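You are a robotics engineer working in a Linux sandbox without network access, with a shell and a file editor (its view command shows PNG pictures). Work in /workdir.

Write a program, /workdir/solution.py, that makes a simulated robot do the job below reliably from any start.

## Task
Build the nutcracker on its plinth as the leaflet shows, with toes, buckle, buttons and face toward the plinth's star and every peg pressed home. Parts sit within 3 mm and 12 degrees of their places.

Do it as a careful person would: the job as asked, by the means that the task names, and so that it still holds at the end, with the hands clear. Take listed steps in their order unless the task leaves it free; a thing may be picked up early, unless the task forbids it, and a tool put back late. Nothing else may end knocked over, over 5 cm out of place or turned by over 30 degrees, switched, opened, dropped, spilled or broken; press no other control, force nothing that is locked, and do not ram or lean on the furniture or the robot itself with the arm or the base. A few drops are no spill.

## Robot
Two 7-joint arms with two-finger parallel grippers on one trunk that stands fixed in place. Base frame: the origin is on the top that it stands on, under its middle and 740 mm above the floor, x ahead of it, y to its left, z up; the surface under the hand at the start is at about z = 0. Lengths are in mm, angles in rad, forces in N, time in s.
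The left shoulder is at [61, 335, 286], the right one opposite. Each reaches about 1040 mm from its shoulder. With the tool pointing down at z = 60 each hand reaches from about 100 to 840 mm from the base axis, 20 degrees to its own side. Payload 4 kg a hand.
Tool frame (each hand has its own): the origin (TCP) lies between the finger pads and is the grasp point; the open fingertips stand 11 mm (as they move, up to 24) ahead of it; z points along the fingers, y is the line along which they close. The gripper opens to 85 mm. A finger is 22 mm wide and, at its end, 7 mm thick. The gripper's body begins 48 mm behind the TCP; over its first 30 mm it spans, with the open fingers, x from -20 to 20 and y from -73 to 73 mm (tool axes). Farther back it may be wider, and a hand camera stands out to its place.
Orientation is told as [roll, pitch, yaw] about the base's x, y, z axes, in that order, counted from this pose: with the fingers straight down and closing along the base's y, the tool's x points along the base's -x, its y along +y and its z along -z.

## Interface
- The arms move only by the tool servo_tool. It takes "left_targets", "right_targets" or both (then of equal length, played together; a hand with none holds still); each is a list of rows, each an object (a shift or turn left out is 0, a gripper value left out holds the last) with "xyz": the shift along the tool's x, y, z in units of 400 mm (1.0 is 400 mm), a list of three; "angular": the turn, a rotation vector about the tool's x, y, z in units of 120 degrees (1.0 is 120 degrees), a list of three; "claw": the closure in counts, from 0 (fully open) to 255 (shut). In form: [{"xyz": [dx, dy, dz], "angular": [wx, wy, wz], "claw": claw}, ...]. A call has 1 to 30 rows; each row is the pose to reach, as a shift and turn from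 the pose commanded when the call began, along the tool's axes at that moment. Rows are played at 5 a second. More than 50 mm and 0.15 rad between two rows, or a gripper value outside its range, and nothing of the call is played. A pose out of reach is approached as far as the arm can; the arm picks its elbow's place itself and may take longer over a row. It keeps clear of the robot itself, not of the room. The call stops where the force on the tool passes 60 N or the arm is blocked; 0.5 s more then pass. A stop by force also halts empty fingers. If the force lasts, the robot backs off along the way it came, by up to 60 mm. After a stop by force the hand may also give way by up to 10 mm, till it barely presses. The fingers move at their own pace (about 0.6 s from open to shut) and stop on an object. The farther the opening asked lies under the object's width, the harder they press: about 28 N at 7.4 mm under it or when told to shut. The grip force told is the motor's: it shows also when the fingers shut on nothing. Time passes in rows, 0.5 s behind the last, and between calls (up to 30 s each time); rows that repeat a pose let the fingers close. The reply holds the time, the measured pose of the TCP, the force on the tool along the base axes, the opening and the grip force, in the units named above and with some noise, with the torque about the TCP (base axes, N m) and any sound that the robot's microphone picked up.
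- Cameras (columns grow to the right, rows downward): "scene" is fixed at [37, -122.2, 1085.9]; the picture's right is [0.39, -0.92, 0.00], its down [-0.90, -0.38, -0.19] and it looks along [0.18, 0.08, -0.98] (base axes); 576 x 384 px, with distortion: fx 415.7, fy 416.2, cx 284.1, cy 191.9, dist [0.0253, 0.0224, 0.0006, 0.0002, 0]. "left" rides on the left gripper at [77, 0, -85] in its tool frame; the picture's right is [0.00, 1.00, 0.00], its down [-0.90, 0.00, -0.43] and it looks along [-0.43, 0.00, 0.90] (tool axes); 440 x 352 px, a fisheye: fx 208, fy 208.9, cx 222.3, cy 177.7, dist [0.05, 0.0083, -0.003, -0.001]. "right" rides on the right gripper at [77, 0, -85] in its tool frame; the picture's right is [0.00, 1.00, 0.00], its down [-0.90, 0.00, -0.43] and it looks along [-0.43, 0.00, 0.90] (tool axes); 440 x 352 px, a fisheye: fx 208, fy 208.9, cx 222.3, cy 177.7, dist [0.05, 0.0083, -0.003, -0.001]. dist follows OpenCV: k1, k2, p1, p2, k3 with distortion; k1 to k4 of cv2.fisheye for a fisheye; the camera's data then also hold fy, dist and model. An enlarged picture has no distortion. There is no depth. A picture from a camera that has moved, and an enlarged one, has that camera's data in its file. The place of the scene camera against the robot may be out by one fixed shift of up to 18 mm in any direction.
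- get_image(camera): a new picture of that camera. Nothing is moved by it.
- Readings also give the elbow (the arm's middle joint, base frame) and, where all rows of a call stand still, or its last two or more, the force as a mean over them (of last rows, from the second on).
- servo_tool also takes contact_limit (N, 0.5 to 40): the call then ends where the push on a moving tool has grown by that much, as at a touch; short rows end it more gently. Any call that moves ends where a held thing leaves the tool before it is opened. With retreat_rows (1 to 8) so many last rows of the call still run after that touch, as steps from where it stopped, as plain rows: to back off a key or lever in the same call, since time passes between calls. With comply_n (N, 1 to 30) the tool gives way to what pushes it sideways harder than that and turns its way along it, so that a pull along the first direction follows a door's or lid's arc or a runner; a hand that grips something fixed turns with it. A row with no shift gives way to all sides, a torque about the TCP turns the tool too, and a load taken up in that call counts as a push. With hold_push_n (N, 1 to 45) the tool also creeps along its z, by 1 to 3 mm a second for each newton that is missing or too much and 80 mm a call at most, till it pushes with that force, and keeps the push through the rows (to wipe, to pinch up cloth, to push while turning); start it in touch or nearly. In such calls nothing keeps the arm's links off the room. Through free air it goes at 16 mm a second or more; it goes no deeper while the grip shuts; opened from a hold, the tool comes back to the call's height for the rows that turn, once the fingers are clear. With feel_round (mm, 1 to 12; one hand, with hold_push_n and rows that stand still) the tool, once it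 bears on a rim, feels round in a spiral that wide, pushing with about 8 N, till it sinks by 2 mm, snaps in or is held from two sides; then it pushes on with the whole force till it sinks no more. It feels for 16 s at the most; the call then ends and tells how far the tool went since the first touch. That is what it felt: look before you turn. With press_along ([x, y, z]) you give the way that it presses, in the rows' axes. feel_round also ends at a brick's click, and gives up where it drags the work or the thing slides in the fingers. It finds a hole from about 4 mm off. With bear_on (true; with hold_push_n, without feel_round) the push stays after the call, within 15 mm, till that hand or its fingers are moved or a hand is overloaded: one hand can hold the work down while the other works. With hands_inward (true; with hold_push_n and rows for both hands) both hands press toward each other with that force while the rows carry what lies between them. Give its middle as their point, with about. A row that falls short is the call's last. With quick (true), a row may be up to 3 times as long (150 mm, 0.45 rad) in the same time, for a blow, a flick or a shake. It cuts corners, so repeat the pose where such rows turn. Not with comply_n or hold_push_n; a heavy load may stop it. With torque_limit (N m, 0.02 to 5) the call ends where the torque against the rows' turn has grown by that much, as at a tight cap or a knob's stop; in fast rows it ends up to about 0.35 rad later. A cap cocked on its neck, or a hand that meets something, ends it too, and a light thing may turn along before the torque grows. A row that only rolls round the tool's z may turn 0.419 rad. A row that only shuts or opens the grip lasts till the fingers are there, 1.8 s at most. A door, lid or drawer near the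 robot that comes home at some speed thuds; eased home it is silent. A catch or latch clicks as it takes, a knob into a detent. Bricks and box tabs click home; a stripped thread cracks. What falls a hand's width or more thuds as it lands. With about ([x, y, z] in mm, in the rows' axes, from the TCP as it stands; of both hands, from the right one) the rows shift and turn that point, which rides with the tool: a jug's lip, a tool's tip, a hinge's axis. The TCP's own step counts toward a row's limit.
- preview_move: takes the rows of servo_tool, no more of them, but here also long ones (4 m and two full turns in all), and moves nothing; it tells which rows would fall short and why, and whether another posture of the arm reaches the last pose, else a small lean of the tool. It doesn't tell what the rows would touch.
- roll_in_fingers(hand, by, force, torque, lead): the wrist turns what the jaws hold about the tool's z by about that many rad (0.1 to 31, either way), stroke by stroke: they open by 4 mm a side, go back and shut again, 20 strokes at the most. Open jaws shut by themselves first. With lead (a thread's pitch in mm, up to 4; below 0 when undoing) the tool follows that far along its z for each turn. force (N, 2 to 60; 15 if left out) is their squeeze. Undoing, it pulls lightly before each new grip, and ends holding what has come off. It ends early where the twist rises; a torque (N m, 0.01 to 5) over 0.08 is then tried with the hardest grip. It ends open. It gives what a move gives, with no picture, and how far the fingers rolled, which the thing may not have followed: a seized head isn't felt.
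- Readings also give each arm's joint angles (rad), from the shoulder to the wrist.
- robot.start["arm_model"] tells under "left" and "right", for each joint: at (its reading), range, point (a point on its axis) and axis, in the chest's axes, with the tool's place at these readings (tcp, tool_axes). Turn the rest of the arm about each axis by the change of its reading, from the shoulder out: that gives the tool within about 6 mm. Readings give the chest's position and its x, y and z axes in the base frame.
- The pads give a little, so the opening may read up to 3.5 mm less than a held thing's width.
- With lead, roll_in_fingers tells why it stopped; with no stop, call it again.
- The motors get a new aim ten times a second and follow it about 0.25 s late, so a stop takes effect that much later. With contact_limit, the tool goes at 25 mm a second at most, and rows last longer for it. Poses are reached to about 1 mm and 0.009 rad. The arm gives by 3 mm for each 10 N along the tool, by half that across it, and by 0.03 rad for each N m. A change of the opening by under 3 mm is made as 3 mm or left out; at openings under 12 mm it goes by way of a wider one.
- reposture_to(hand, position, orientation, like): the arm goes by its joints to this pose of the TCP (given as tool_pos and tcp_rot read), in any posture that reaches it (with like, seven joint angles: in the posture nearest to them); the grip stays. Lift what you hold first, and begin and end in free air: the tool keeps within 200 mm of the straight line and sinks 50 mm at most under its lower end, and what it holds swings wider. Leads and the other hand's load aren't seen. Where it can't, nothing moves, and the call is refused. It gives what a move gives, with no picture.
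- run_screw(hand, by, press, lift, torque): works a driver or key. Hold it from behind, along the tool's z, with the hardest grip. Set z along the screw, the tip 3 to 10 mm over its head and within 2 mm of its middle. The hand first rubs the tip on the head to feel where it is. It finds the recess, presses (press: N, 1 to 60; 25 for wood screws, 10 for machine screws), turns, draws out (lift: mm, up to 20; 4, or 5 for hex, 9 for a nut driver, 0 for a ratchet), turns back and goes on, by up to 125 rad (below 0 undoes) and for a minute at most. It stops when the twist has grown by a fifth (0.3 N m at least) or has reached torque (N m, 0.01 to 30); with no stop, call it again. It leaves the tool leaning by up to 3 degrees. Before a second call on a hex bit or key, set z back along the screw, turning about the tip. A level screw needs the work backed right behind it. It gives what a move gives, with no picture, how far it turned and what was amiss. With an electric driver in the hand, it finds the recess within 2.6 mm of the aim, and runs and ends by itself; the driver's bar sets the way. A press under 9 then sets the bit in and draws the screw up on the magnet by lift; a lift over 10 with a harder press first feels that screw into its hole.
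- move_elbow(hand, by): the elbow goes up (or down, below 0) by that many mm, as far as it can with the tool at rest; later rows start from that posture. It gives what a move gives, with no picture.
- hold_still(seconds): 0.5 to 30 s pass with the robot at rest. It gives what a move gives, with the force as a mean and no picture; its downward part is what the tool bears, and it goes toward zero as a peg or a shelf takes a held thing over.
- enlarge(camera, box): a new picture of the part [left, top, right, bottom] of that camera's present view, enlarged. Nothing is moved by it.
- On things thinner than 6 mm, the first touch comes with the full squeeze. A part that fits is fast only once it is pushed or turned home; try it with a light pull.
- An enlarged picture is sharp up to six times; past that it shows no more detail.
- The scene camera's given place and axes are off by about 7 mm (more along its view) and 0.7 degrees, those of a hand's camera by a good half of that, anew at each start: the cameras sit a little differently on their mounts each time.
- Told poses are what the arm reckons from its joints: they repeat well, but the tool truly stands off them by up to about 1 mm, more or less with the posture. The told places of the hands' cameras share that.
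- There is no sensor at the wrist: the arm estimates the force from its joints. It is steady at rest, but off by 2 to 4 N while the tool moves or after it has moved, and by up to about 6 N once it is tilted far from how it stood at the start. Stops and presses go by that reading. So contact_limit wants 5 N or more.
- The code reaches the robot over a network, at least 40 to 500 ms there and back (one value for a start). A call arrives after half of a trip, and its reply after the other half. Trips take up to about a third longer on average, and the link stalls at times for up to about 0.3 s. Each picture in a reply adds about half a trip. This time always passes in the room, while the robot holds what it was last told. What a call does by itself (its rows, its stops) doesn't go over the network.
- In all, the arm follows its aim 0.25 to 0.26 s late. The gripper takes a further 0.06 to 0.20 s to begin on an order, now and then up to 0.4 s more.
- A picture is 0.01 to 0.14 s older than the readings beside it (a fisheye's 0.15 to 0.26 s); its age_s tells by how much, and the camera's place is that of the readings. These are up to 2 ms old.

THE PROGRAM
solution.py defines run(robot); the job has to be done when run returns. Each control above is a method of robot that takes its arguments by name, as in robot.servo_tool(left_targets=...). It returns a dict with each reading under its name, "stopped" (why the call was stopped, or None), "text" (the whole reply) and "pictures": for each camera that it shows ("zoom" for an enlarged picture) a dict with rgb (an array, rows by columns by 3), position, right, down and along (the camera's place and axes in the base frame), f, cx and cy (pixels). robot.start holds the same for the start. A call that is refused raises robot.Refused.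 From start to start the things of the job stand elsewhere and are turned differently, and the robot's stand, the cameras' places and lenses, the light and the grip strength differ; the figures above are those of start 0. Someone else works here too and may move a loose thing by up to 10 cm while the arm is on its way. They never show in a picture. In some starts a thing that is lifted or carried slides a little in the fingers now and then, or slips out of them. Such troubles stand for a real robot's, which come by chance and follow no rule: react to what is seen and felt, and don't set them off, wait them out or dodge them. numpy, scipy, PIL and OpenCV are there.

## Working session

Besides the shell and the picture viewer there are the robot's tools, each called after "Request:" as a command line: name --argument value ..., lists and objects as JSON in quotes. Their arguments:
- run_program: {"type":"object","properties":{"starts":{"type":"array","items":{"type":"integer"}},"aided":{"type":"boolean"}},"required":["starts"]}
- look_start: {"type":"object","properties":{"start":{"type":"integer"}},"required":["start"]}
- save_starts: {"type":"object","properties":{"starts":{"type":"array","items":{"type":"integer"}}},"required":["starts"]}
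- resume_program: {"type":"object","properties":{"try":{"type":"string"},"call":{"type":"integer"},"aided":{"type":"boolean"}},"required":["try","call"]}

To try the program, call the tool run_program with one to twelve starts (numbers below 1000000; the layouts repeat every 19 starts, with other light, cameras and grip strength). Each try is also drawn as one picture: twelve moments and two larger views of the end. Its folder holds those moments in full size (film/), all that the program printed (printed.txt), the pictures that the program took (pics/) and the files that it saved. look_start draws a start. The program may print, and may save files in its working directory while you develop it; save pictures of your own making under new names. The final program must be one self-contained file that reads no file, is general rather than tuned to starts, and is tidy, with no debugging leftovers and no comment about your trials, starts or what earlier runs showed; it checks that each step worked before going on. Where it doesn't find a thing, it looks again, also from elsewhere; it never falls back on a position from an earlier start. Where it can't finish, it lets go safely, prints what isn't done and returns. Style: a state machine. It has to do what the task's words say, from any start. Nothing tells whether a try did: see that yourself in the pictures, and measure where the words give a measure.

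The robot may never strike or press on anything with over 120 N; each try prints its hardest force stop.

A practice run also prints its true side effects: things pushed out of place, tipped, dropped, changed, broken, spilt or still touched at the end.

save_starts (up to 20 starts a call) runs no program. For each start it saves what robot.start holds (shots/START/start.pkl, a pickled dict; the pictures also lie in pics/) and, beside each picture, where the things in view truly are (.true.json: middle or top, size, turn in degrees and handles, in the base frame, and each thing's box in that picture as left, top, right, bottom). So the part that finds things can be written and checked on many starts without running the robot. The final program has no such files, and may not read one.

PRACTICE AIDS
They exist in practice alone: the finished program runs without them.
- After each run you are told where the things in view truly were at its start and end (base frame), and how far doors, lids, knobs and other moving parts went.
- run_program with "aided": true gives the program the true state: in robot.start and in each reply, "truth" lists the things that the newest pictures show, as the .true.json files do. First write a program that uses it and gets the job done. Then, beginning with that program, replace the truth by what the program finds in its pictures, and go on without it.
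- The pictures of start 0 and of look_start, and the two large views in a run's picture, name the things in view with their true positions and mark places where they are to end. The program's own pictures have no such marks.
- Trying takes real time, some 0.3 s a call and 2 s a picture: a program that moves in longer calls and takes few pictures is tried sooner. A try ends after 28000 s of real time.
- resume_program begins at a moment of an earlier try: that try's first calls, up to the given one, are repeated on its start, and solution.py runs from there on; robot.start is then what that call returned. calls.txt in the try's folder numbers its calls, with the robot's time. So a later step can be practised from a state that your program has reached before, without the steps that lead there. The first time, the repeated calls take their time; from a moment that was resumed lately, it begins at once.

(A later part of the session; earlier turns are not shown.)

```bash
cd /workdir/dev; cat p3_robot.py p4_arm.py
```

```text
# ---------------------------------------------------------------- the robot's geometry

FINGERS_DOWN = np.diag([-1.0, 1.0, -1.0])
CAMERA_MOUNT = pose_of([77, 0, -85], turn_about("y", -25.5) @ turn_about("z", 90))
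FAR = 60.0      # gaps wider than this are not told apart


def fingertip(width):
    """How far the fingertips stand ahead of the TCP at this opening."""
    return np.sqrt(57.5 ** 2 - (width / 2 - 5.5) ** 2) - 33


@functools.lru_cache(None)
def hand_balls(width):
    """Balls (x, y, z, radius) in the tool's frame that fill the hand, with room to spare behind the pads."""
    pad, tip = width / 2, fingertip(width)
    knuckle = np.array([0, np.interp(width, (0, 40, 85), (54, 59, 63)), np.interp(width, (0, 85), (-62, -86)), 14])
    joint = np.array([0, pad + 22, tip - 51, 14])
    side = [(x, pad + 3.5, tip - z, 3.5) for x in (-7.5, 0, 7.5) for z in (3.5, 10, 17, 25, 34)]
    side += [(x, pad + 6.5, tip - z, 6.5) for x in (-4, 4) for z in (13, 24, 35)]
    side += [joint, (joint + knuckle) / 2, knuckle, (0, 16, -68, 24), (0, 24, -86, 24)]
    side += [(x, pad + 7, tip - 49, 10) for x in (-8, 8)] + [(x, pad / 2 + 10, tip / 2 - 64, 12) for x in (-10, 10)]
    side += [(62, 28, -152, 28)]
    middle = [(0, 0, -122, 47), (0, 0, -160, 46), (0, 0, -205, 47), (0, 0, -255, 50), (0, 0, -308, 55),
              (81, 0, -98, 25), (54, 0, -110, 16), (-41, 0, -97, 27)]
    return np.concatenate([side, np.multiply(side, (1, -1, 1, 1)), middle])


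@functools.lru_cache(None)
def hand_shape(width):
    pad, tip = width / 2, fingertip(width)
    solids = [loft("hand", (-100, 39), (-310, 42), sides=12), block("hand", (-20, 20), (-43, 43), (-102, -47)),
              block("hand", (36, 101), (-16, 16), (-124, -87)), block("hand", (-54, -27), (-16, 16), (-119, -81)),
              block("hand", (38, 81), (-50, 50), (-166, -137))]
    for side in (-1, 1):
        solids += [block("hand", (-11, 11), side * np.array([pad, pad + 7]), (tip - 38, tip)),
                   block("hand", (-9, 9), side * np.array([pad + 7, pad + 13]), (tip - 44, tip - 6)),
                   Solid([(x * wide, side * y, z) for x in (-1, 1) for wide, y, z in (
                       (14, pad, tip - 38), (14, pad + 31, tip - 44), (20, 70, -62), (20, 68, -91), (20, 8, -85))],
                       "hand")]
    return Shape(solids)


@functools.lru_cache(None)
def limb_shape(length):
    return Shape([loft("hand", (-45, 50), (length + 45, 50), sides=12)], [barrel(50, (-45, length + 45))])


def frame_along(way):
    """Some rotation whose z axis points that way."""
    way = unit(way)
    across = unit(np.cross(way, [0.31, 0.95, 0.02]))
    return np.stack([across, np.cross(way, across), way], -1)


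def clearance(bodies, centres, radii):
    """The least gap between the bodies and each set of balls (sets by balls by 3)."""
    flat = centres.reshape(-1, 3)
    sizes = np.broadcast_to(radii, centres.shape[:-1]).ravel()
    gaps, squares = np.full(len(flat), FAR), np.sum(flat ** 2, 1)
    for body in bodies:
        middle = body.centre
        near = np.nonzero(squares - 2 * flat @ middle + middle @ middle < (body.shape.radius + FAR + sizes) ** 2)[0]
        if not len(near):
            continue
        local, gap = body.pose[:3, :3].T @ (flat[near] - body.pose[:3, 3]).T, np.inf
        for centre, half, rounding in body.shape.bulks:
            x, y, z = np.abs(local - centre[:, None]) - (half - (rounding, rounding, 0))[:, None]
            side = np.sqrt(np.maximum(x, 0) ** 2 + np.maximum(y, 0) ** 2) + np.minimum(np.maximum(x, y), 0) - rounding
            gap = np.minimum(gap, np.sqrt(np.maximum(side, 0) ** 2 + np.maximum(z, 0) ** 2)
                             + np.minimum(np.maximum(side, z), 0))
        gaps[near] = np.minimum(gaps[near], gap - sizes[near])
    return gaps.reshape(centres.shape[:-1]).min(-1)


class Chain:
    """The seven joints of one arm: rolls and bends by turns."""

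    def __init__(self, model, chest):
        self.reference = np.array(model["at"])
        self.low, self.high = np.transpose(model["range"])
        self.points, self.axes = np.add(model["point"], chest), unit(model["axis"])
        self.tool = pose_of(np.add(model["tcp"], chest), turn(rotvec_of(np.transpose(model["tool_axes"]))))
        self.stretched, points, axes = self.forward(np.zeros(7))
        self.signs = np.round(axes[:, 1] + axes[:, 2])
        self.shoulder = np.append(points[0, :2], points[1, 2])
        self.lengths = np.diff([points[1, 2], points[3, 2], points[5, 2], self.stretched[2, 3]])

    def forward(self, joints):
        """The tool's pose, and a point on each joint's axis and its direction."""
        rot, shift, points, axes = np.eye(3), np.zeros(joints.shape[:-1] + (3,)), [], []
        for point, axis, angle in zip(self.points, self.axes, np.moveaxis(joints - self.reference, -1, 0)):
            points.append(rot @ point + shift)
            axes.append(rot @ axis + 0 * shift)
            cross, angle = np.cross(np.eye(3), axis), angle[..., None, None]
            rot = rot @ (np.eye(3) + np.sin(angle) * cross + (1 - np.cos(angle)) * (cross @ cross))
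            shift = points[-1] - rot @ point
        return pose_of(shift, rot) @ self.tool, np.stack(points, -2), np.stack(axes, -2)

    def refine(self, poses, joints, rounds=6):
        """Postures near these that reach the poses, and whether they do."""
        for _ in range(rounds):
            tool, points, axes = self.forward(joints)
            miss = np.concatenate([(poses[..., :3, 3] - tool[..., :3, 3]) / 300,
                                   rotvec_of(poses[..., :3, :3] @ np.swapaxes(tool[..., :3, :3], -1, -2))], -1)
            slopes = np.concatenate([np.cross(axes, tool[..., None, :3, 3] - points) / 300, axes], -1)
            normal = np.swapaxes(slopes, -1, -2) @ slopes + 1e-3 * np.eye(6)
            step = (slopes @ np.linalg.solve(normal, miss[..., None]))[..., 0]
            joints = joints + step / np.maximum(1, 2 * np.abs(step).max(-1, keepdims=True))
        return joints, (np.linalg.norm(miss, axis=-1) < 4e-3) & (self.leeway(joints).min(-1) > 0.05)

    def leeway(self, joints):
        return np.minimum(joints - self.low, self.high - joints)

    def sketch(self, poses, swivels):
        """Rough postures for each pose: for each swivel of the elbow, the wrist bent either way."""
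        upper, fore, hand = self.lengths
        poses = poses[:, None]
        span = poses[..., :3, 3] - hand * poses[..., :3, 2] - self.shoulder
        far, way = np.linalg.norm(span, axis=-1, keepdims=True), unit(span)
        out = np.clip((far ** 2 + upper ** 2 - fore ** 2) / (2 * far * upper), -1, 1)
        aside = unit(np.cross(UP, way))
        swivels = np.radians(swivels)[:, None]
        arm = way * out + (np.cross(way, aside) * np.cos(swivels) + aside * np.sin(swivels)) * np.sqrt(1 - out ** 2)
        forearm = unit(span - upper * arm)
        facing = np.where(np.sum(arm[..., :2] * forearm[..., :2], -1) * arm[..., 2]
                          >= np.sum(arm[..., :2] ** 2, -1) * forearm[..., 2], 1, -1)
        angles = [np.arctan2(facing * arm[..., 1], facing * arm[..., 0]), facing * np.arccos(arm[..., 2])]
        rot = turn_about("z", np.degrees(angles[0])) @ turn_about("y", np.degrees(angles[1]))
        local = np.einsum("...ij,...i->...j", rot, forearm)
        angles += [np.arctan2(local[..., 1], local[..., 0]), np.arccos(np.clip(local[..., 2], -1, 1))]
        rot = rot @ turn_about("z", np.degrees(angles[2])) @ turn_about("y", np.degrees(angles[3]))
        rest = np.swapaxes(rot, -1, -2) @ poses[..., :3, :3] @ self.stretched[:3, :3].T
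        return self.signs * np.concatenate([np.stack(angles + [
            np.arctan2(bend * rest[..., 1, 2], bend * rest[..., 0, 2]), bend * np.arccos(np.clip(rest[..., 2, 2], -1, 1)),
            np.arctan2(bend * rest[..., 2, 1], -bend * rest[..., 2, 0])], -1) for bend in (1, -1)], 1)

    def strain(self, joints):
        """How awkward postures are: near a joint's end, or with a straight wrist or elbow."""
        return (np.sum(np.maximum(0.45 - self.leeway(joints), 0) ** 2, -1) * 12
                + np.sum(np.maximum(0.6 - np.abs(joints[..., [3, 5]]), 0) ** 2, -1) * 14)

    def limb_gaps(self, bodies, joints):
        """The least gap of the upper arm and forearm to the bodies and to the arm's own hand."""
        tool, points, _ = self.forward(joints)
        shoulder, elbow, wrist = (points[:, None, k] for k in (1, 3, 5))
        balls = np.concatenate([shoulder + (elbow - shoulder) * np.linspace(0.4, 1, 5)[:, None],
                                elbow + (wrist - elbow) * np.linspace(0.2, 0.8, 4)[:, None]], 1)
        hand = hand_balls(85)[hand_balls(85)[:, 3] > 13]
        away, way = carry(tool, hand[:, :3]) - shoulder, unit(elbow - shoulder)
        away -= way * np.clip(np.sum(away * way, -1, keepdims=True), 0, self.lengths[0])
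        return np.minimum(clearance(bodies, balls, 58), (np.linalg.norm(away, axis=-1) - hand[:, 3] - 55).min(1))


# ---------------------------------------------------------------- moving an arm

LOOSE_HEIGHT = 75.0     # on its way a hand stays over anything that may lie about
WAY_GAP = 14.0          # and so far from all that is known


class Setback(Exception):
    """A step did not work out."""


class Link:
    """The robot's controls and its newest readings."""

    def __init__(self, robot):
        self.robot, self.readings, self.clicks = robot, dict(robot.start), 0

    def call(self, control, **arguments):
        try:
            reply = getattr(self.robot, control)(**arguments)
        except self.robot.Refused as refusal:
            raise Setback(f"{control} was refused: {refusal}") from refusal
        self.readings.update(reply)
        self.clicks += "click" in str(reply.get("heard"))
        return reply


class Arm:
    """One arm with its hand, its camera and what it holds."""

    def __init__(self, link, hand):
        start = link.robot.start
        self.link, self.hand, self.other = link, hand, None
        self.chain = Chain(start["arm_model"][hand], start["chest position"])
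        self.lens, self.mount = start["pictures"][hand], CAMERA_MOUNT
        self.aim, self.load, self.grip, self.settled = self.pose, None, None, True
        self.random = np.random.default_rng(1)

    @property
    def pose(self):
        rot = Rotation.from_euler("xyz", self.link.readings[self.hand + "_tcp_rot"]).as_matrix()
        return pose_of(self.link.readings[self.hand + "_tool_pos"], rot @ FINGERS_DOWN)

    @property
    def joints(self):
        return np.array(self.link.readings[self.hand + "_joint angles"])

    @property
    def width(self):
        return float(np.clip(self.link.readings[self.hand + "_grip_width"], 0, 85))

    @property
    def force(self):
        return np.array(self.link.readings[self.hand + "_force"])

    def bodies(self):
        """The hand, the upper arm and the forearm, where they are now."""
        points = self.chain.forward(self.joints)[1]
        return [Body(hand_shape(round(self.width)), self.pose)] + [
            Body(limb_shape(round(length)), pose_of(points[k], frame_along(points[k + 2] - points[k])))
            for k, length in zip((1, 3), self.chain.lengths)]

    def held(self):
        return [Body(self.load.shape, self.pose @ self.grip)] if self.load else []

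    def balls(self, width=None):
        """Balls in the tool's frame that fill the hand and its load."""
        balls = hand_balls(round(self.width if width is None else width))
        if self.load:
            skin = carry(self.grip, self.load.shape.skin(40)[0])
            balls = np.concatenate([balls, np.c_[skin, np.full(len(skin), 3.0)]])
        return balls

    def way_gaps(self, obstacles, tools, balls):
        """The room that the hand has at these poses on a way through the air."""
        centres = carry(tools, balls[:, :3])
        return np.minimum(clearance(obstacles, centres, balls[:, 3]),
                          (centres[..., 2] - balls[:, 3]).min(-1) - LOOSE_HEIGHT + WAY_GAP)

    def postures(self, obstacles, inner, outer):
        """For straight ways between inner and outer poses: the best posture at the outer, and its cost."""
        joints, fine = self.chain.refine(inner[:, None], self.chain.sketch(inner, (0, 25, -25, 50, -50)), 4)
        which, kind = np.nonzero(fine)
        first = joints[fine]
        last, fine = self.chain.refine(outer[which], first, 5)
        costs = np.full(joints.shape[:2], np.inf)
        joints[which, kind] = last
        if fine.any():
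            which, kind, first, last = which[fine], kind[fine], first[fine], last[fine]
            gap = np.minimum(self.chain.limb_gaps(obstacles, first), self.chain.limb_gaps(obstacles, last))
            costs[which, kind] = (np.where(gap > WAY_GAP, np.maximum(40 - gap, 0) / 40, np.inf)
                                  + np.maximum(self.chain.strain(first), self.chain.strain(last))
                                  + np.maximum(np.abs(last - first).max(1) - 0.4, 0) * 5
                                  + np.array([0, 0.3, 0.3, 1, 1])[kind % 5]
                                  + 0.03 * np.abs(last - self.joints).sum(1))
        best = costs.argmin(1)
        return joints[np.arange(len(inner)), best], costs.min(1)

    def route(self, obstacles, goal):
        """Postures that lead from the present one to the goal, the hand kept low and clear."""
        balls, start = self.balls(), self.joints

        def gaps(joints):
            return np.minimum(self.way_gaps(obstacles, self.chain.forward(joints)[0], balls),
                              self.chain.limb_gaps(obstacles, joints))

        blends = start + (goal - start) * np.linspace(0, 1, 5)[:, None]
        raised = shifted(self.chain.forward(blends)[0], UP * np.reshape((40, 100, 180, 300), (-1, 1, 1)))
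        raised, fine = self.chain.refine(raised, np.broadcast_to(blends, (4, 5, 7)), 8)
        upright = blends * (1, 0, 1, 0, 1, 1, 1) + (0, 0, 0, 1.2, 0, 0, 0)
        others = np.concatenate([raised[fine], upright])
        others = np.concatenate([others] + [others + self.random.normal(0, s, others.shape) for s in (0.2, 0.4, 0.6)])
        others = others[(self.chain.leeway(others).min(1) > 0.1) & (gaps(others) > WAY_GAP)]
        nodes = np.concatenate([[start, goal], others])
        needed = min(WAY_GAP, gaps(nodes[:2]).min() - 2)
        costs = np.linalg.norm((nodes[:, None] - nodes) * (1, 1.5, 1, 1.5, 0.5, 0.7, 0.3), axis=2) + 0.1
        checked = set()
        for _ in range(400):
            lengths, before = dijkstra(costs, indices=0, return_predecessors=True)
            if np.isinf(lengths[1]):
                break
            path = [1]
            while path[0]:
                path.insert(0, before[path[0]])
            for a, b in zip(path, path[1:]):
                if (a, b) not in checked:
                    checked.add((a, b))
                    count = int(np.abs(nodes[b] - nodes[a]) @ (25, 30, 20, 25, 15, 15, 6)) + 3
                    if gaps(np.linspace(nodes[a], nodes[b], count)).min() < needed:
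                        costs[a, b] = costs[b, a] = np.inf
                        break
            else:
                return nodes[path]
        raise Setback("no clear way")

    def travel(self, obstacles, pose, joints):
        """Goes through the air to a pose, in the given posture."""
        nodes = self.route(obstacles, joints)
        stops = np.concatenate([np.linspace(a, b, int(np.abs(b - a).max() / 1.0) + 2)[1:]
                                for a, b in zip(nodes, nodes[1:])])
        tools = self.chain.forward(stops)[0]
        tools[-1] = pose
        for stop, tool in zip(stops, tools):
            self.settled = False
            reply = self.link.call(
                "reposture_to", hand=self.hand, position=tool[:3, 3].tolist(), like=stop.tolist(),
                orientation=Rotation.from_matrix(tool[:3, :3] @ FINGERS_DOWN).as_euler("xyz").tolist())
            self.aim = tool
            if reply["stopped"] or gap_between(self.pose, tool)[0] > 5:
                self.aim = self.pose
                raise Setback(f"the way was blocked: {reply['stopped']}")

    def slide(self, goal, step=25.0, rest=0, claw=None, **limits):
        """Moves the tool straight to a pose. Tells whether nothing stopped it."""
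        start, self.settled = self.aim, False
        twist = np.r_[goal[:3, 3] - start[:3, 3], rotvec_of(goal[:3, :3] @ start[:3, :3].T)]
        far = np.linalg.norm(twist[:3])
        count = int(max(far / step, np.linalg.norm(twist[3:]) / 0.1)) + 1
        poses = nudged(start, twist * np.minimum(np.arange(1, count + rest + 1) / count, 1)[:, None], start[:3, 3])
        for batch in np.array_split(poses, -(-len(poses) // 30)):
            rows = [dict(xyz=(row[:3, 3] / 400).tolist(), angular=(rotvec_of(row[:3, :3]) / np.radians(120)).tolist(),
                         **({} if claw is None else {"claw": claw})) for row in inverse(self.aim) @ batch]
            reply = self.link.call("servo_tool", **{self.hand + "_targets": rows}, **limits)
            self.aim = batch[-1]
            if reply["stopped"]:
                share = np.clip((self.pose[:3, 3] - start[:3, 3]) @ twist[:3] / (far ** 2 + 1e-9), 0, 1)
                self.aim = nudged(start, twist * share, start[:3, 3])
                return False
        return True

    def go(self, goal, step=25.0, **limits):
        """Moves the tool straight to a pose through free air."""
        went = self.slide(goal, step, **limits)
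        far, angle = gap_between(self.pose, goal)
        if not went or far > 3 or angle > 2:
            self.aim = self.aim if not went else self.pose
            raise Setback("the hand fell short" if went else "the hand met something")

    def open_to(self, width):
        claw = np.interp(width, (0, 12, 39, 62, 85), (255, 208, 140, 74, 0))
        self.slide(self.aim, rest=3, claw=int(round(claw)))

    def photograph(self, point, radius):
        """An enlarged picture of what lies within a radius of a point."""
        if not self.settled:
            self.link.call("hold_still", seconds=0.5)
            self.settled = True
        local = carry(inverse(self.pose @ self.mount), point)
        off_axis = np.arctan2(np.hypot(*local[:2]), local[2])
        bent = off_axis * np.polyval([*self.lens["dist"][::-1], 1], off_axis ** 2)
        middle = (self.lens["cx"], self.lens["cy"]) + unit(local[:2]) * bent * self.lens["f"]
        size = np.array(self.lens["rgb"].shape[1::-1])
        half = int(np.clip(self.lens["f"] * np.arctan(radius / np.linalg.norm(local)), size[0] / 12, size[1] / 2 - 1))
        middle = np.clip(np.round(middle), half, size - half).astype(int)
        reply = self.link.call("enlarge", camera=self.hand, box=[*(middle - half).tolist(), *(middle + half).tolist()])
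        return View(reply["pictures"]["zoom"], self.pose @ self.mount, self.hand, self.bodies() + self.other.bodies())

    def vantage(self, obstacles, hiders, target, ways, distance, costs):
        """The best pose and posture to look at a target from one of these ways."""
        line = target + ways[:, None] * np.linspace(25, distance, 24)[:, None]
        costs = costs + np.maximum(12 - clearance(hiders, line, 0), 0) * 0.5
        cameras = pose_of(target + ways * distance, frame_along(-ways))[:, None] @ pose_of(
            rot=turn_about("z", np.arange(0, 360, 30)))
        tools, costs = (cameras @ inverse(self.mount)).reshape(-1, 4, 4), np.repeat(costs, 12)
        free = self.way_gaps(obstacles, tools, self.balls()) > WAY_GAP + 10
        tools = tools[free]
        if free.any():
            joints, strain = self.postures(obstacles, tools, tools)
            costs = costs[free] + strain + 0.15 * np.abs(joints - self.joints).sum(1)
            if np.isfinite(costs).any():
                return tools[costs.argmin()], joints[costs.argmin()]
        raise Setback("no place to look from")


def ways_up(azimuths, elevations):
    """Unit vectors for all pairs of these angles (degrees), with the angles of each."""
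    azimuth, elevation = (a.ravel() for a in np.meshgrid(azimuths, elevations))
    return (turn_about("z", azimuth) @ turn_about("y", -elevation))[..., 0], azimuth, elevation
```

```bash
cd /workdir/dev; cat p5_room.py p1c_tones.py dv.py truth_help.py exp3.py t_room.py
```

```text
# ---------------------------------------------------------------- the parts and the room

class Part:
    """A part of the nutcracker: its seat on the plinth, where it may be gripped and where it is pressed."""

    def __init__(self, name, shape, seat, grips, crown, symmetric=False):
        self.name, self.shape, self.grips, self.symmetric = name, shape, grips, symmetric
        self.seat, self.crown = pose_of(seat), np.array(crown, float)
        self.body, self.home, self.not_at = None, False, []


def shaft(width, low, high, at=(0, 0), ways=range(0, 180, 15)):
    """A grip across an upright line: opening, directions of closing (degrees) and the points that the pads touch."""
    return width, ways, np.array([(*at, z) for z in np.arange(low, high + 0.1)])


def faces(width, way, across, zs):
    """A grip on two flat faces."""
    return width, (way,), np.array([(a, 0, z) if way else (0, a, z) for a in np.arange(across[0], across[1] + 0.1, 2)
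                                    for z in np.arange(zs[0], zs[1] + 0.1, 2)])


def list_parts():
    """The parts in the leaflet's order."""
    leg = [(22.2, range(0, 180, 15), np.array([(0, 0, z) for z in (*range(26, 34), *range(57, 63))]))]
    return [
        Part("first leg", LEG, (-13, 12, 24), leg, (0, 0, 72)),
        Part("second leg", LEG, (13, 12, 24), leg, (0, 0, 72)),
        Part("drum", DRUM, (44, -22, 24), [shaft(30, 0, 26)], (0, 0, 26), True),
        Part("waist", WAIST, (0, 12, 86), [faces(38, 90, (-10, 10), (16, 26)), faces(42, 90, (-10, 10), (1, 11)),
                                           shaft(62, 0, 11, ways=(0,))], (0, 0, 26)),
        Part("coat", COAT, (0, 12, 112), [faces(40, 90, (-10, 10), (0, 48)), shaft(62, 0, 48, ways=(0,))], (0, 0, 48)),
        Part("straight arm", STRAIGHT_ARM, (23, 12, 160), [faces(18, 90, (-6, 26), (1, 5)), faces(34, 0, (-8, 8), (1, 5)),
                                                           shaft(16.5, -36, -2, (18, 0))], (1, 0, 6)),
        Part("bent arm", BENT_ARM, (-23, 12, 160), [faces(18, 90, (-26, 6), (1, 5)), faces(34, 0, (-8, 8), (1, 5)),
                                                    shaft(16.5, -30, -2, (-18, 0))], (-1, 0, 6)),
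        Part("head", HEAD, (0, 12, 160), [shaft(35, 12, 40)], (0, 0, 40)),
        Part("hat", HAT, (0, 12, 200), [shaft(40, 4, 42)], (0, 0, 42), True),
        Part("plume", PLUME, (0, 12, 242), [shaft(15, 3, 16)], (0, 0, 27), True),
        Part("staff", STAFF, (-41, -15, 24), [shaft(14, 153, 163)], (0, 0, 174), True),
    ]


def slab(paint, xs, ys, zs):
    return Body(Shape([block(paint, xs, ys, zs)]), np.eye(4))


def grid_over(xs, ys, step, z=0.0):
    x, y = np.meshgrid(np.arange(*xs, step), np.arange(*ys, step), indexing="ij")
    return np.stack([x, y, np.full(x.shape, z)], -1)


class Room:
    """What is known of the table and all that is on it."""

    def __init__(self, arms):
        self.parts, self.plinth, self.leaflet, self.boards, self.walls = list_parts(), None, None, [], []
        self.extent = np.array([(-60.0, 900.0), (-800.0, 800.0)])
        self.table = slab("table", *self.extent, (-40, 0))
        self.posts = [Body(POLE, np.eye(4))] + [Body(ARM_BASE, pose_of(arm.chain.shoulder * (1, 1, 0))) for arm in arms]
        self.usual_cast = np.zeros(3)

    def scene(self, without=()):
        """The bodies that show in pictures."""
        things = [self.leaflet, *self.boards, self.plinth, *(part.body for part in self.parts)]
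        return [self.table, *self.posts, *(thing for thing in things if thing and thing not in without)]

    def obstacles(self, without=()):
        return self.scene(without) + self.walls

    def figure(self):
        return [self.plinth] + [part.body for part in self.parts if part.home]

    def move_plinth(self, pose):
        change = pose @ inverse(self.plinth.pose)
        for body in self.figure():
            body.pose = change @ body.pose

    def top_under(self, points):
        """The height of the table, board or plinth under each point."""
        height = np.zeros(points.shape[:-1])
        for body in [*self.boards, self.plinth]:
            centre, half, _ = body.shape.bulks[0]
            over = np.all(np.abs((points - body.pose[:3, 3]) @ body.pose[:3, :2]) < half[:2], -1)
            height[over] = centre[2] + half[2]
        return height

    def settle(self, shape, poses):
        """The poses, raised or lowered till the shape about rests on what is under it."""
        points = carry(poses, shape.skin(200)[0])
        sunk = (self.top_under(points) - points[..., 2]).max(1)
        return shifted(poses, UP * (sunk - np.clip(sunk, -4, 2))[:, None])

    def stands(self, shape):
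        """The poses in which the boards' holes and rack hold a shape upright."""
        spins, stands = pose_of(rot=turn_about("z", np.arange(0, 360, 15))), []
        for board in self.boards:
            with_rack = board.shape is HEAD_BOARD
            if shape in (LEG, DRUM, HEAD, HAT, PLUME):
                stands += [board.pose @ pose_of((*at, 15)) @ spins for at in (HEAD_HOLES if with_rack else BODY_HOLES)]
            elif shape is COAT and not with_rack:
                stands.append(board.pose @ pose_of((70, 50, 15)) @ spins[::12])
            elif shape is STAFF and with_rack:
                stands.append(board.pose @ pose_of((95, 60, 15)) @ spins)
            elif shape in (STRAIGHT_ARM, BENT_ARM) and with_rack:
                near, far = (-21, -69) if shape is STRAIGHT_ARM else (-69, -21)
                stands.append(board.pose @ pose_of([(near, 60, 73), (far, 60, 73)]) @ spins[::12])
        return stands

    def measure_table(self, views):
        """Finds the table's edges, and takes it that walls stand there."""
        ground = grid_over((-50, 1000), (-900, 900), 10)
        bare = np.zeros(ground.shape[:2], bool)
        for view in views:
            pixels = view.project(ground)
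            bare |= view.inside(pixels, 2) & (view.chance_at(pixels, PAINT["table"]) > 0.7)
        labels = cv2.connectedComponents(cv2.morphologyEx(np.uint8(bare), cv2.MORPH_OPEN, np.ones((4, 4), np.uint8)))[1]
        sizes = np.bincount(labels.ravel())
        bare = (labels > 0) & (sizes[labels] > sizes[1:].max() / 5)
        xs, ys = ground[bare.sum(1) > 12, 0, 0], ground[0, bare.sum(0) > 12, 1]
        self.extent = np.array([(xs.min(), xs.max() + 5), (ys.min() - 5, ys.max() + 5)])
        self.table = slab("table", *self.extent, (-40, 0))
        (_, back), (right, left), wide = *self.extent, (-1500, 1500)
        self.walls = [slab("paper", xs, ys, (-40, 2000)) for xs, ys in (
            ((back - 8, 1500), wide), (wide, (left - 8, 1500)), (wide, (-1500, right + 8)))]

    def find_large(self, views, shape, step, turns, least=1.0):
        """The best pose of a large thing that stands on the table, or None."""
        witness = Witness(views, self.scene())
        seeds = pose_of(grid_over(*self.extent, step).reshape(-1, 1, 3), turns).reshape(-1, 4, 4)
        poses, scores = witness.search(shape, seeds, np.array([step, step, 0, 0, 0, 12]) * 0.6, rounds=12)
        return poses[0] if scores[0] > least * max(witness.weigh(shape, poses[:1], 700)[1][0], shape.radius ** 2) else None

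    def find_plinth(self, views):
        """The plinth is told end from end by its holes."""
        pose = self.find_large(views, PLINTH, 25, turn_about("z", np.arange(0, 180, 20)))
        if pose is not None:
            self.plinth = self.best_by_holes(views, pose, [(PLINTH, 24, PLINTH_HOLES)])

    def find_furniture(self, views):
        if not self.leaflet:
            pose = self.find_large(views, LEAFLET, 40, turn_about("z", np.arange(-150, -29, 15)) @ LEAFLET_LEAN, 0.2)
            self.leaflet = None if pose is None else Body(LEAFLET, pose)
        kinds = [(BODY_BOARD, 15, BODY_HOLES), (HEAD_BOARD, 15, HEAD_HOLES + ((95, 60), (-90, 60), (0, 60)))]
        for _ in range(2 - len(self.boards)):
            pose = self.find_large(views, BODY_BOARD, 40, turn_about("z", np.arange(0, 180, 15)))
            if pose is not None:
                left = [kind for kind in kinds if all(kind[0] is not board.shape for board in self.boards)]
                self.boards.append(self.best_by_holes(views, pose, left))

    def best_by_holes(self, views, pose, kinds):
        """Of these shapes at a pose or half a turn from it, the one whose holes do not show its paint."""
        plain = Body(Shape(kinds[0][0].solids[:1]), pose)
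        seeing = [copy.copy(view) for view in views if view.inside(view.project(plain.centre), -120)]
        fit(seeing, [plain], [(8, 8, 0.1, 0.01, 0.01, 4)], self.scene(), (12, 8, 5, 3, 2), (4, 0.1))
        choices = []
        for (shape, top, holes), spin in itertools.product(kinds, (0, 180)):
            body, marks = Body(shape, plain.pose @ pose_of(rot=turn_about("z", spin))), []
            points = carry(body.pose, np.c_[holes, np.full(len(holes), top)][:, None] + grid_over((-3, 4), (-3, 4), 3).reshape(-1, 3))
            for view in seeing:
                pixels = view.project(points)
                shows = view.inside(pixels[:, 4]) & np.isinf(view.cast(view.hiders + self.posts, pixels[:, 4])[0])
                marks += list(np.maximum(1 - view.chance_at(pixels, plain.shape.solids[0].paint),
                                         view.chance_at(pixels, PAINT["hole"])).max(1)[shows] - 0.6)
            choices.append((sum(marks), body))
        return max(choices, key=lambda choice: choice[0])[1]

    def find_part(self, part, views, around=None, within=0.0, closely=False):
        """The likeliest poses of a part, anywhere or near a point, their scores and the mean score by area."""
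        shape, witness = part.shape, Witness(views, self.scene([part.body]))
        paints = np.bincount(shape.skin(200)[2], minlength=len(PAINTS))
        step = np.clip(shape.radius / 3, 6, 10)
        places = grid_over(*self.extent, step).reshape(-1, 3)
        stands = np.concatenate(self.stands(shape) or [np.zeros((0, 4, 4))])

        def wanted(points):
            keep = np.ones(len(points), bool) if around is None else np.linalg.norm((points - around)[:, :2], axis=1) < within
            for spot in part.not_at:
                keep &= np.linalg.norm((points - spot)[:, :2], axis=1) > 25
            return keep

        places, stands = places[wanted(places)], stands[wanted(carry(stands, shape.centre))]
        places[:, 2] = self.top_under(places)
        turns = resting_turns(shape)
        heights = -((shape.corners - shape.centre) @ turns[:, 2].T).min(0)
        places = places[witness.standing_out(places + UP * heights.min(), np.nonzero(paints > 20)[0])]
        found = []
        if len(places):
            seeds = shifted(poses_at(shape, places, turns), UP * np.tile(heights, len(places))[:, None])
            found.append(witness.search(shape, seeds, np.array([4, 4, 2, 14, 14, 14]), 24 if closely else 12,
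                                        self.settle, 12 if closely else 8))
        if len(stands):
            poses, scores = witness.search(shape, stands, np.array([1.5, 1.5, 0.7, 0.7, 0.7, 4]), 8, rounds=8)
            found.append((poses, scores * 1.08))
        if not found:
            return np.zeros((0, 4, 4)), np.zeros(0), 0.0
        poses, scores = (np.concatenate(column) for column in zip(*found))
        poses, scores = poses[np.argsort(-scores)], -np.sort(-scores)
        return poses, scores, scores[0] / max(witness.weigh(shape, poses[:1], 700)[1][0], shape.skin(200)[3] * 25)


# ---------------------------------------------------------------- colours

# How each paint looks in light and shade, as Gaussians over (warmth, greenness, brightness):
# paint, weight, mean and the lower triangle of the covariance's Cholesky factor.
TONES = (
    ("table", 0.88, (-0.112, 0.018, 5.068), (0.023, 0.002, 0.010, -0.053, -0.027, 0.178)),
    ("table", 0.12, (-0.065, 0.030, 4.564), (0.046, -0.003, 0.015, 0.065, -0.082, 0.185)),
    ("wood", 0.92, (0.422, 0.044, 5.145), (0.070, 0.011, 0.012, -0.086, -0.016, 0.156)),
    ("wood", 0.08, (0.535, 0.079, 4.785), (0.138, 0.017, 0.016, -0.154, -0.030, 0.183)),
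    ("green", 0.76, (-0.359, 0.621, 4.196), (0.126, -0.035, 0.052, 0.010, -0.042, 0.171)),
    ("green", 0.24, (-0.201, 0.330, 4.484), (0.143, -0.101, 0.121, 0.297, -0.207, 0.229)),
    ("red", 0.76, (1.562, -0.275, 4.067), (0.156, -0.061, 0.124, -0.025, -0.098, 0.232)),
    ("red", 0.24, (1.186, -0.578, 4.336), (0.445, -0.186, 0.086, -0.391, -0.037, 0.223)),
    ("blue", 0.64, (-0.842, -0.163, 3.990), (0.243, -0.066, 0.105, 0.054, -0.003, 0.250)),
    ("blue", 0.36, (0.008, -0.185, 4.140), (0.423, 0.171, 0.123, 0.152, 0.179, 0.244)),
    ("gold", 0.74, (1.484, 0.480, 4.543), (0.131, 0.035, 0.041, -0.071, -0.037, 0.163)),
    ("gold", 0.26, (0.439, 0.101, 5.279), (0.202, 0.036, 0.042, -0.061, -0.031, 0.157)),
    ("white", 0.53, (0.051, -0.010, 5.344), (0.038, 0.002, 0.012, -0.046, -0.003, 0.154)),
    ("white", 0.28, (0.011, 0.006, 4.983), (0.046, -0.006, 0.015, -0.079, 0.055, 0.237)),
    ("white", 0.19, (0.181, 0.007, 4.875), (0.077, 0.009, 0.011, -0.126, -0.034, 0.179)),
    ("black", 0.64, (0.074, -0.080, 3.958), (0.127, -0.003, 0.044, -0.058, 0.023, 0.219)),
    ("black", 0.36, (0.762, 0.120, 3.847), (0.132, 0.044, 0.047, 0.024, 0.032, 0.186)),
    ("skin", 1.00, (0.398, -0.037, 5.031), (0.075, -0.000, 0.019, 0.045, -0.010, 0.276)),
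)
import pickle,time,os,glob,sys
_D=os.path.dirname(os.path.abspath(__file__))
for _f in sorted(glob.glob(_D+'/p[0-9]*.py'))+[_D+'/truth_help.py']: exec(compile(open(_f).read(),_f,'exec'))
from PIL import Image,ImageDraw
np.set_printoptions(precision=2,suppress=True,linewidth=170)
def overlay(view,bodies,scale=1,others=[]):
    im=cv2.resize(view.rgb,None,fx=scale,fy=scale,interpolation=cv2.INTER_CUBIC)
    for b in bodies:
        P=visible_edges(view,b,[o for o in bodies if o is not b]+others,1.0)[0]
        for u in (view.project(carry(b.pose,P))+.5)*scale-.5: cv2.circle(im,(int(u[0]*16),int(u[1]*16)),10,(0,255,255),-1,cv2.LINE_AA,4)
    return im
def sheet(ims,out='/workdir/v/a.png',cols=4,size=440,labels=None):
    rows=(len(ims)+cols-1)//cols; M=Image.new('RGB',(size*cols,size*rows))
    for k,a in enumerate(ims):
        im=Image.fromarray(a); s=size/max(im.size)
        if s!=1: im=im.resize((int(im.width*s),int(im.height*s)),Image.LANCZOS)
        ImageDraw.Draw(im).text((3,3),str(labels[k] if labels else k),fill=(255,0,255)); M.paste(im,((k%cols)*size,(k//cols)*size))
    M.save(out)
class FakeLink:
    def __init__(s,start): s.robot=type('R',(),dict(start=start))(); s.readings=dict(start)
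def load(n):
    """data of exp3 -> (views with .tag/.tool, truth)"""
    D=pickle.load(open(glob.glob(f'{_D}/../runs/01[0-9]_start{n}/shots2.pkl')[-1],'rb'))
    link=FakeLink(pickle.load(open(f'{_D}/../shots/{n%19}/start.pkl','rb'))); A={h:Arm(link,h) for h in HANDS}; V=[]
    for s in D['shots']:
        link.readings.update(s['read']); v=View(s,s['tool']@CAMERA_MOUNT,s['hand'],A['left'].bodies()+A['right'].bodies()); v.tag,v.tool=s['tag'],s['tool']; V.append(v)
    return V,D['truth']
def arms_of(n):
    link=FakeLink(pickle.load(open(f'{_D}/../shots/{n%19}/start.pkl','rb'))); A=[Arm(link,h) for h in HANDS]; A[0].other,A[1].other=A[1],A[0]; return A
def err(body,T):
    ts=[t for t in T if TRUE[t['name']] is body.shape]; t=min(ts,key=lambda t:np.linalg.norm(body.centre-t['centre']))
    R=body.pose[:3,:3]; yaw=np.degrees(np.arctan2(R[1,0],R[0,0]))
    return f"d={body.centre-t['centre']} tilt {np.degrees(np.arccos(R[2,2])):.0f}/{t['tilt']} yaw {yaw:.0f}/{t['yaw']:.0f}"

import pickle,time
TRUE={'plinth':PLINTH,'belted waist':WAIST,'bent arm':BENT_ARM,'straight arm':STRAIGHT_ARM,'long staff':STAFF,'booted leg':LEG,'buttoned coat':COAT,'bearded head':HEAD,'tall hat':HAT,'hat plume':PLUME,'toy drum':DRUM,'body board':BODY_BOARD,'head board':HEAD_BOARD,'nutcracker leaflet':LEAFLET}
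def true_body(t):
    sh=TRUE[t['name']]; R=turn_about('z',t['yaw']); c=np.array(t['centre'],float)
    if sh is LEAFLET: return Body(sh,pose_of(c*[1,1,0]+R@[0,-96,3],R@LEAFLET_LEAN))
    if t['tilt']>10:
        return Body(Shape([block('hand',(-30,30),(-30,30),(-20,20))]),pose_of(c))
    return Body(sh,pose_of(c-R@sh.centre,R))
def run(robot):
    link=Link(robot); A={h:Arm(link,h) for h in HANDS}; A['left'].other,A['right'].other=A['right'],A['left']
    T=robot.start['truth']; things=[true_body(t) for t in T]
    leaf=[t for t in T if 'leaflet' in t['name']][0]
    fix=[slab((-200,1200),(-1000,1000),(-50,0)),Body(POLE,np.eye(4)),slab((leaf['centre'][0]+110,1500),(-1000,1000),(0,2000))]+[Body(ARM_BASE,pose_of([60,y,0])) for y in(330,-330)]
    bb=[t for t in T if 'body board' in t['name']][0]
    fix.append(slab((-200,1200),(bb['centre'][1]+230,1500),(0,2000)))
    shots=[]
    def shoot(a,X,r,tag):
        v=a.photograph(np.array(X,float),r)
        shots.append(dict(rgb=v.rgb,f=v.f,cx=v.middle[0],cy=v.middle[1],tool=a.pose,hand=a.hand,tag=tag,read={k:w for k,w in link.readings.items() if k.startswith(('left','right'))}))
    def look(a,X,az,el,dist,cost=None):
        ways,azs,els=ways_up(az,el); obs=fix+things+a.other.bodies()
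        t=time.time()
        try:
            p,q=a.vantage(obs,[b for b in obs[1:] if np.linalg.norm(b.centre-X)>40],np.array(X,float),ways,dist,np.abs(els-el[0])*.02+np.abs(azs-az[0])*.005)
            a.travel(obs,p,q); print(a.hand,X,'t',link.readings['t'],'dq',np.round(a.joints-q,2),round(time.time()-t,1)); return True
        except Setback as e: print('SETBACK',a.hand,X,e)
    def park(a):
        s=1 if a.hand=='left' else -1
        look(a,[330,s*400,0],[180,150,210],[80,70],520)
    for h,s in(('left',1),('right',-1)): park(A[h])
    for h,s in(('left',1),('right',-1)):
        a=A[h]
        for X,az in(([470,s*420,0],180-s*0),([470,s*110,0],180),([160,s*130,0],0),([160,s*480,0],s*20)):
            if look(a,X,[az,az+30,az-30,az+60,az-60],[80,70,60],480): shoot(a,X,260,'survey')
        pl=[t for t in T if t['name']=='plinth'][0]; X=pl['centre']
        for az,el in((180,88),(180,50),(s*90,50),(-s*60,55),(s*20,55)):
            if look(a,X,[az,az+20,az-20],[el,el+10 if el<80 else 80],240): shoot(a,X,100,'plinth')
        for t in T:
            if 'board' in t['name'] or t['name'] in('plinth','nutcracker leaflet') or (t['centre'][1]>0)!=(s>0): continue
            X=t['centre']; az=np.random.uniform(0,360)
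            for k in range(2):
                if look(a,X,az+k*120+np.array([0,30,-30,60,-60,90,-90]),[55,65,75],300 if 'staff' in t['name'] else 230): shoot(a,X,120 if 'staff' in t['name'] else 75,t['name'])
        park(a)
    pickle.dump(dict(shots=shots,truth=T,model=robot.start['arm_model'],chest=robot.start['chest position']),open('shots2.pkl','wb'))
exec(open('dv.py').read())
_,mounts=pickle.load(open('lab0.pkl','rb'))
for n in map(int,sys.argv[1:]):
    V,T=load(n); S=[v for v in V if v.tag=='survey']; room=Room(arms_of(n)); t=time.time()
    room.usual_cast=colour_cast(np.concatenate([v.bare_tones([slab('table',(80,420),(-480,480),(-30,0))]) for v in S]),np.zeros(3))
    for v in S: v.develop(room.scene(),room.usual_cast)
    room.measure_table(S); room.find_plinth(S); room.find_furniture(S)
    print(n,room.extent.ravel(),round(time.time()-t,1))
    for b in [room.plinth,*room.boards]: print('  ',err(b,T))
    L=true_body([t for t in T if 'leaflet' in t['name']][0]); print('   leaflet',(room.leaflet.pose-L.pose)[:3,3],gap_between(room.leaflet.pose,L.pose))
    for v in S: v.pose=v.tool@mounts[n,v.hand]
    for k in (4,10,6,5,3,8,2,0,1,7,9):
        p=room.parts[k]; t=time.time(); poses,sc,q=room.find_part(p,S)
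        p.body=Body(p.shape,poses[0]); print(f'   {p.name:13s} q={q:.2f} s={sc[0]:.0f}',err(p.body,T),round(time.time()-t,1))
    pickle.dump([b.pose for b in room.scene()],open(f'/tmp/room{n}.pkl','wb'))
```

```bash
cd /workdir/dev; cat lab0.py gmm.py; (time python3 t_room.py 2 4 6 > /tmp/a.txt 2>&1 &  python3 t_room.py 8 9 > /tmp/b.txt 2>&1; wait); cat /tmp/a.txt /tmp/b.txt
```

```text
exec(open('dv.py').read())
out=[]; mounts={}
TABLE=slab((-50,900),(-700,700),(-30,0),'table')
for n in (2,4,6,8,9):
    V,T=load(n); B=[true_body(t) for t in T]
    for h in HANDS:
        vs=[v for v in V if v.tag=='plinth' and v.hand==h]; P=true_body(T[0]); assert T[0]['name']=='plinth'
        f,cov,m=fit(vs,[P],[[3,3,1,.1,.1,2]],mount_slack=(5,.6),reaches=(12,8,5,3,2,1,.6))
        M=CAMERA_MOUNT@pose_of(m[:3],turn(m[3:])); mounts[n,h]=M
        print(n,h,m[:3],np.degrees(m[3:]),(f[0,:,0]/f[0,:,1]),P.centre-T[0]['centre'])
        for v in V:
            if v.hand==h and v.tag!='plinth': v.pose=v.tool@M
    for k,v in enumerate(V):
        if v.tag=='survey': continue
        own=[b for b,t in zip(B,T) if t['name']==v.tag]; own=min(own,key=lambda b:np.linalg.norm(v.project(b.centre)-220))
        upright=own.shape in TRUE.values()
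        if upright: fit([v],[own],[[1,1,1,1,1,2]],reaches=(3,2,1))
        px=np.stack(np.meshgrid(np.arange(1,440,3),np.arange(1,440,3)),-1).reshape(-1,2)
        d,p,nn,o=v.cast([TABLE]+B+v.hiders+[Body(ARM_BASE,pose_of([60,y,0])) for y in(330,-330)]+[Body(POLE,np.eye(4))],px)
        p=p.reshape(147,147).astype(np.uint8); big=np.isin(p,[0,1,2,11])&(o.reshape(147,147)!=B.index(own)+1)
        def same(k): return (cv2.erode(p,np.ones((k,k)))==cv2.dilate(p,np.ones((k,k))))
        good=np.where(big,same(11),same(3)&((o.reshape(147,147)==B.index(own)+1)&upright)).ravel()&(d<330)
        rgb=cv2.GaussianBlur(v.rgb.astype(np.float32),(0,0),1)[px[:,1],px[:,0]]
        out.append(dict(n=n,k=k,hand=v.hand,tag=v.tag,paint=p.ravel()[good],rgb=rgb[good]))
pickle.dump((out,mounts),open('lab0.pkl','wb'))
def fit_gmm(X,k,floor,it=60,seed=0):
    rng=np.random.default_rng(seed); best=None
    for rep in range(4):
        mu=X[rng.choice(len(X),k)]; C=np.array([np.cov(X.T)]*k); w=np.ones(k)/k
        for _ in range(it):
            d=X[:,None]-mu; p=w*np.exp(-.5*np.einsum('nki,kij,nkj->nk',d,np.linalg.inv(C),d))/np.sqrt(np.linalg.det(C))/15.75
            tot=p.sum(1,keepdims=True)+0.01; r=p/tot; n=r.sum(0)+1e-6; w=n/n.sum(); mu=r.T@X/n[:,None]; d=X[:,None]-mu
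            C=np.einsum('nk,nki,nkj->kij',r,d,d)/n[:,None,None]+np.diag(np.square(floor))*.5
        L=np.log(tot).mean()
        if best is None or L>best[0]: best=(L,w,mu,C+np.diag(np.square(floor)))
    return best[1:]
def write_gmm(data,K):
    lines=[]
    for name,k in K.items():
        X=data[PAINT[name]]; X=X[np.random.default_rng(0).permutation(len(X))[:8000]]
        fl={'table':(.012,.006,.1),'white':(.015,.007,.1),'wood':(.02,.008,.1),'skin':(.04,.012,.12)}.get(name,(.06,.025,.12))
        w,mu,C=fit_gmm(X,k,fl)
        for i in np.argsort(-w):
            if w[i]<.02: continue
            L=np.linalg.cholesky(C[i])
            lines.append(f'    ("{name}", {w[i]:.2f}, ({", ".join(f"{x:.3f}" for x in mu[i])}), ({", ".join(f"{x:.3f}" for x in L[np.tril_indices(3)])})),')
    open('p1c_tones.py','w').write('''

# ---------------------------------------------------------------- colours

# How each paint looks in light and shade, as Gaussians over (warmth, greenness, brightness):
# paint, weight, mean and the lower triangle of the covariance's Cholesky factor.
TONES = (
'''+'\n'.join(lines)+'\n)\n')
    print('\n'.join(lines))
2 [ -50.  655. -555.  715.] 1.5
   d=[-2.09  4.19  0.03] tilt 0/0 yaw 125/125
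   d=[-2.54  5.01 -0.49] tilt 0/0 yaw -93/-93
   d=[-0.57  0.03 -0.48] tilt 0/0 yaw -90/-90
   leaflet [-4.73 19.74 -3.  ] (np.float64(20.515721216917846), np.float64(3.3549024845044744))
   coat          q=2.87 s=25439 d=[0.33 0.5  2.02] tilt 0/0 yaw 90/-90 0.5
   staff         q=0.70 s=827 d=[-0.33 -0.33 -0.5 ] tilt 0/0 yaw -171/-93 0.3
   bent arm      q=2.42 s=7817 d=[-0.64  0.2   0.31] tilt 1/2 yaw -91/-93 0.6
   straight arm  q=2.11 s=6847 d=[-0.71 -0.55 -0.28] tilt 2/1 yaw -91/-93 0.5
   waist         q=2.71 s=13518 d=[-0.54  0.99 -0.29] tilt 3/0 yaw 14/13 0.4
   hat           q=2.36 s=5169 d=[7.98 1.93 6.14] tilt 33/89 yaw 38/84 0.4
   drum          q=2.37 s=3819 d=[-0.03  0.02  0.18] tilt 1/0 yaw -111/-93 1.0
   first leg     q=2.61 s=4281 d=[-0.09 -0.9   6.61] tilt 94/89 yaw 135/-46 0.7
   second leg    q=1.29 s=3164 d=[136.56 171.09  -9.42] tilt 15/0 yaw -146/-90 0.4
   head          q=2.12 s=3542 d=[ 222.74 -630.57    1.23] tilt 80/90 yaw 86/176 0.7
   plume         q=2.48 s=1902 d=[-0.46  0.12  1.34] tilt 87/90 yaw -49/-36 1.4
4 [ -50.  755. -555.  705.] 1.0
   d=[ 1.02 -0.18  0.02] tilt 0/0 yaw 68/68
   d=[-1.26  1.37 -0.5 ] tilt 0/0 yaw -90/-90
   d=[ 1.94  1.88 -0.49] tilt 0/0 yaw -90/-90
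   leaflet [-5.51 10.16 -3.  ] (np.float64(11.940556950867972), np.float64(0.9709437332803217))
   coat          q=1.92 s=14397 d=[1.08 3.34 7.45] tilt 59/30 yaw -9/86 0.2
   staff         q=1.14 s=778 d=[-189.7   200.9    -2.31] tilt 172/0 yaw -74/-90 0.2
   bent arm      q=2.47 s=5485 d=[ 0.09 -0.43  1.17] tilt 1/2 yaw -89/-90 0.3
   straight arm  q=2.50 s=4622 d=[0.81 0.33 0.68] tilt 1/1 yaw -90/-90 0.2
   waist         q=2.82 s=11926 d=[0.15 1.34 2.25] tilt 2/0 yaw 127/127 0.2
   hat           q=1.88 s=7785 d=[1.8  1.27 0.38] tilt 95/89 yaw 83/-92 0.2
   drum          q=2.20 s=4584 d=[0.34 0.59 1.81] tilt 1/0 yaw -61/-31 0.5
   first leg     q=2.48 s=10204 d=[ 0.04 -0.09 -0.38] tilt 87/90 yaw -81/-97 0.3
   second leg    q=2.60 s=4658 d=[-0.17 -0.13  4.59] tilt 91/89 yaw 34/-143 0.3
   head          q=2.30 s=7953 d=[-0.99 -0.99  4.31] tilt 99/90 yaw 12/2 0.3
   plume         q=2.18 s=1622 d=[ 0.41  0.87 -0.35] tilt 1/0 yaw -3/-90 0.7
6 [ -50.  705. -715.  565.] 1.1
   d=[0.19 1.62 0.01] tilt 0/0 yaw 28/28
   d=[-0.68 -0.16 -0.5 ] tilt 0/0 yaw -89/-89
   d=[-1.21  1.72 -0.49] tilt 0/0 yaw -91/-91
   leaflet [-0.95  4.5  -3.  ] (np.float64(5.491763560295753), np.float64(0.128732993278092))
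   coat          q=2.89 s=18433 d=[ 2.2  -1.21  1.22] tilt 1/0 yaw 86/-91 0.2
   staff         q=2.29 s=1286 d=[  1.28 116.55  11.17] tilt 10/0 yaw 140/-89 0.2
   bent arm      q=2.58 s=6366 d=[-0.54  1.27  2.1 ] tilt 1/2 yaw -91/-89 0.3
   straight arm  q=0.92 s=1492 d=[-199.44  683.43  -18.43] tilt 168/1 yaw -85/-89 0.2
   waist         q=2.66 s=7391 d=[-0.1  -0.65  6.81] tilt 10/0 yaw -145/-139 0.2
   hat           q=2.10 s=8656 d=[ 0.68 -0.26  0.16] tilt 89/89 yaw -163/-168 0.3
   drum          q=2.12 s=2238 d=[ 2.65 -1.21 -0.11] tilt 6/0 yaw -48/-63 0.7
   first leg     q=2.36 s=5834 d=[ 0.42 -0.49  2.86] tilt 91/89 yaw 165/-9 0.4
   second leg    q=2.04 s=3661 d=[-0.13 -1.43 -0.71] tilt 1/0 yaw -80/-91 0.4
   head          q=2.23 s=7019 d=[ 1.2  -1.11  1.27] tilt 174/180 yaw -123/-119 0.5
   plume         q=2.40 s=2025 d=[ 0.07 -0.17 -0.02] tilt 96/90 yaw -44/-31 0.9
8 [ -50.  715. -655.  615.] 1.5
   d=[3.2  1.26 0.02] tilt 0/0 yaw -29/-29
   d=[ 8.06 -0.36 -0.48] tilt 0/0 yaw -90/-90
   d=[-0.82  0.93 -0.5 ] tilt 0/0 yaw -90/-90
   leaflet [ 9.51  0.8  -3.  ] (np.float64(9.999497728105489), np.float64(0.19947756361522667))
   coat          q=2.95 s=14479 d=[ 1.67 -0.84  0.65] tilt 1/0 yaw 90/-90 0.4
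   staff         q=0.80 s=686 d=[  3.04 178.93   6.09] tilt 26/0 yaw -159/-90 0.4
   bent arm      q=1.66 s=2989 d=[ 0.46 -0.64  2.09] tilt 0/2 yaw -87/-90 0.6
   straight arm  q=2.35 s=4702 d=[ 0.96 -0.64  0.3 ] tilt 1/1 yaw -91/-90 0.5
   waist         q=2.81 s=13180 d=[ 1.61  0.48 -2.39] tilt 25/24 yaw 58/57 0.3
   hat           q=2.44 s=9025 d=[-0.2  -0.36 -0.09] tilt 89/89 yaw 31/-62 0.5
   drum          q=2.20 s=2766 d=[ 0.8   0.99 -0.27] tilt 94/90 yaw 97/-87 1.2
   first leg     q=2.62 s=8897 d=[ 2.44 -0.23  4.51] tilt 90/89 yaw -177/12 0.6
   second leg    q=1.28 s=3351 d=[6.13 0.33 5.98] tilt 13/0 yaw 109/-90 0.4
   head          q=2.27 s=4352 d=[ 0.79  1.35 -0.13] tilt 2/0 yaw -110/-90 0.8
   plume         q=2.30 s=1802 d=[-0.36  0.63  0.65] tilt 83/90 yaw 59/62 1.6
9 [ -50.  755. -565.  715.] 1.0
   d=[ 2.44 -1.6   0.02] tilt 0/0 yaw 178/178
   d=[ 2.82 -0.87 -0.5 ] tilt 0/0 yaw -90/-90
   d=[ 3.56 -0.07 -0.48] tilt 0/0 yaw -90/-90
   leaflet [ 1.48  6.38 -3.  ] (np.float64(7.206713465335245), np.float64(1.2178650993991538))
   coat          q=2.75 s=25986 d=[0.29 0.22 1.53] tilt 86/90 yaw 160/161 0.2
   staff         q=0.25 s=220 d=[-217.18  234.85   -0.71] tilt 172/0 yaw -55/-90 0.2
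   bent arm      q=2.38 s=4537 d=[ 0.6  -0.88  0.71] tilt 0/2 yaw -86/-90 0.3
   straight arm  q=2.42 s=4336 d=[ 1.08  0.21 -1.1 ] tilt 1/1 yaw -93/-90 0.2
   waist         q=2.64 s=11370 d=[1.01 1.39 5.48] tilt 10/0 yaw 128/126 0.2
   hat           q=2.04 s=9791 d=[-0.11 -0.16  0.41] tilt 89/89 yaw 120/109 0.2
   drum          q=2.27 s=4536 d=[0.97 0.73 1.26] tilt 2/0 yaw 13/65 0.6
   first leg     q=2.29 s=7299 d=[-2.53 -1.13  9.86] tilt 98/102 yaw 93/-89 0.3
   second leg    q=2.65 s=6893 d=[ 2.08 -1.33  7.61] tilt 94/89 yaw -24/162 0.3
   head          q=2.46 s=4260 d=[-0.05 -0.58  2.04] tilt 80/90 yaw 85/75 0.3
   plume         q=2.46 s=2616 d=[ 0.36 -0.34  0.65] tilt 90/90 yaw -48/-35 0.9
real	0m19.108s
user	0m18.379s
sys	0m0.607s
```

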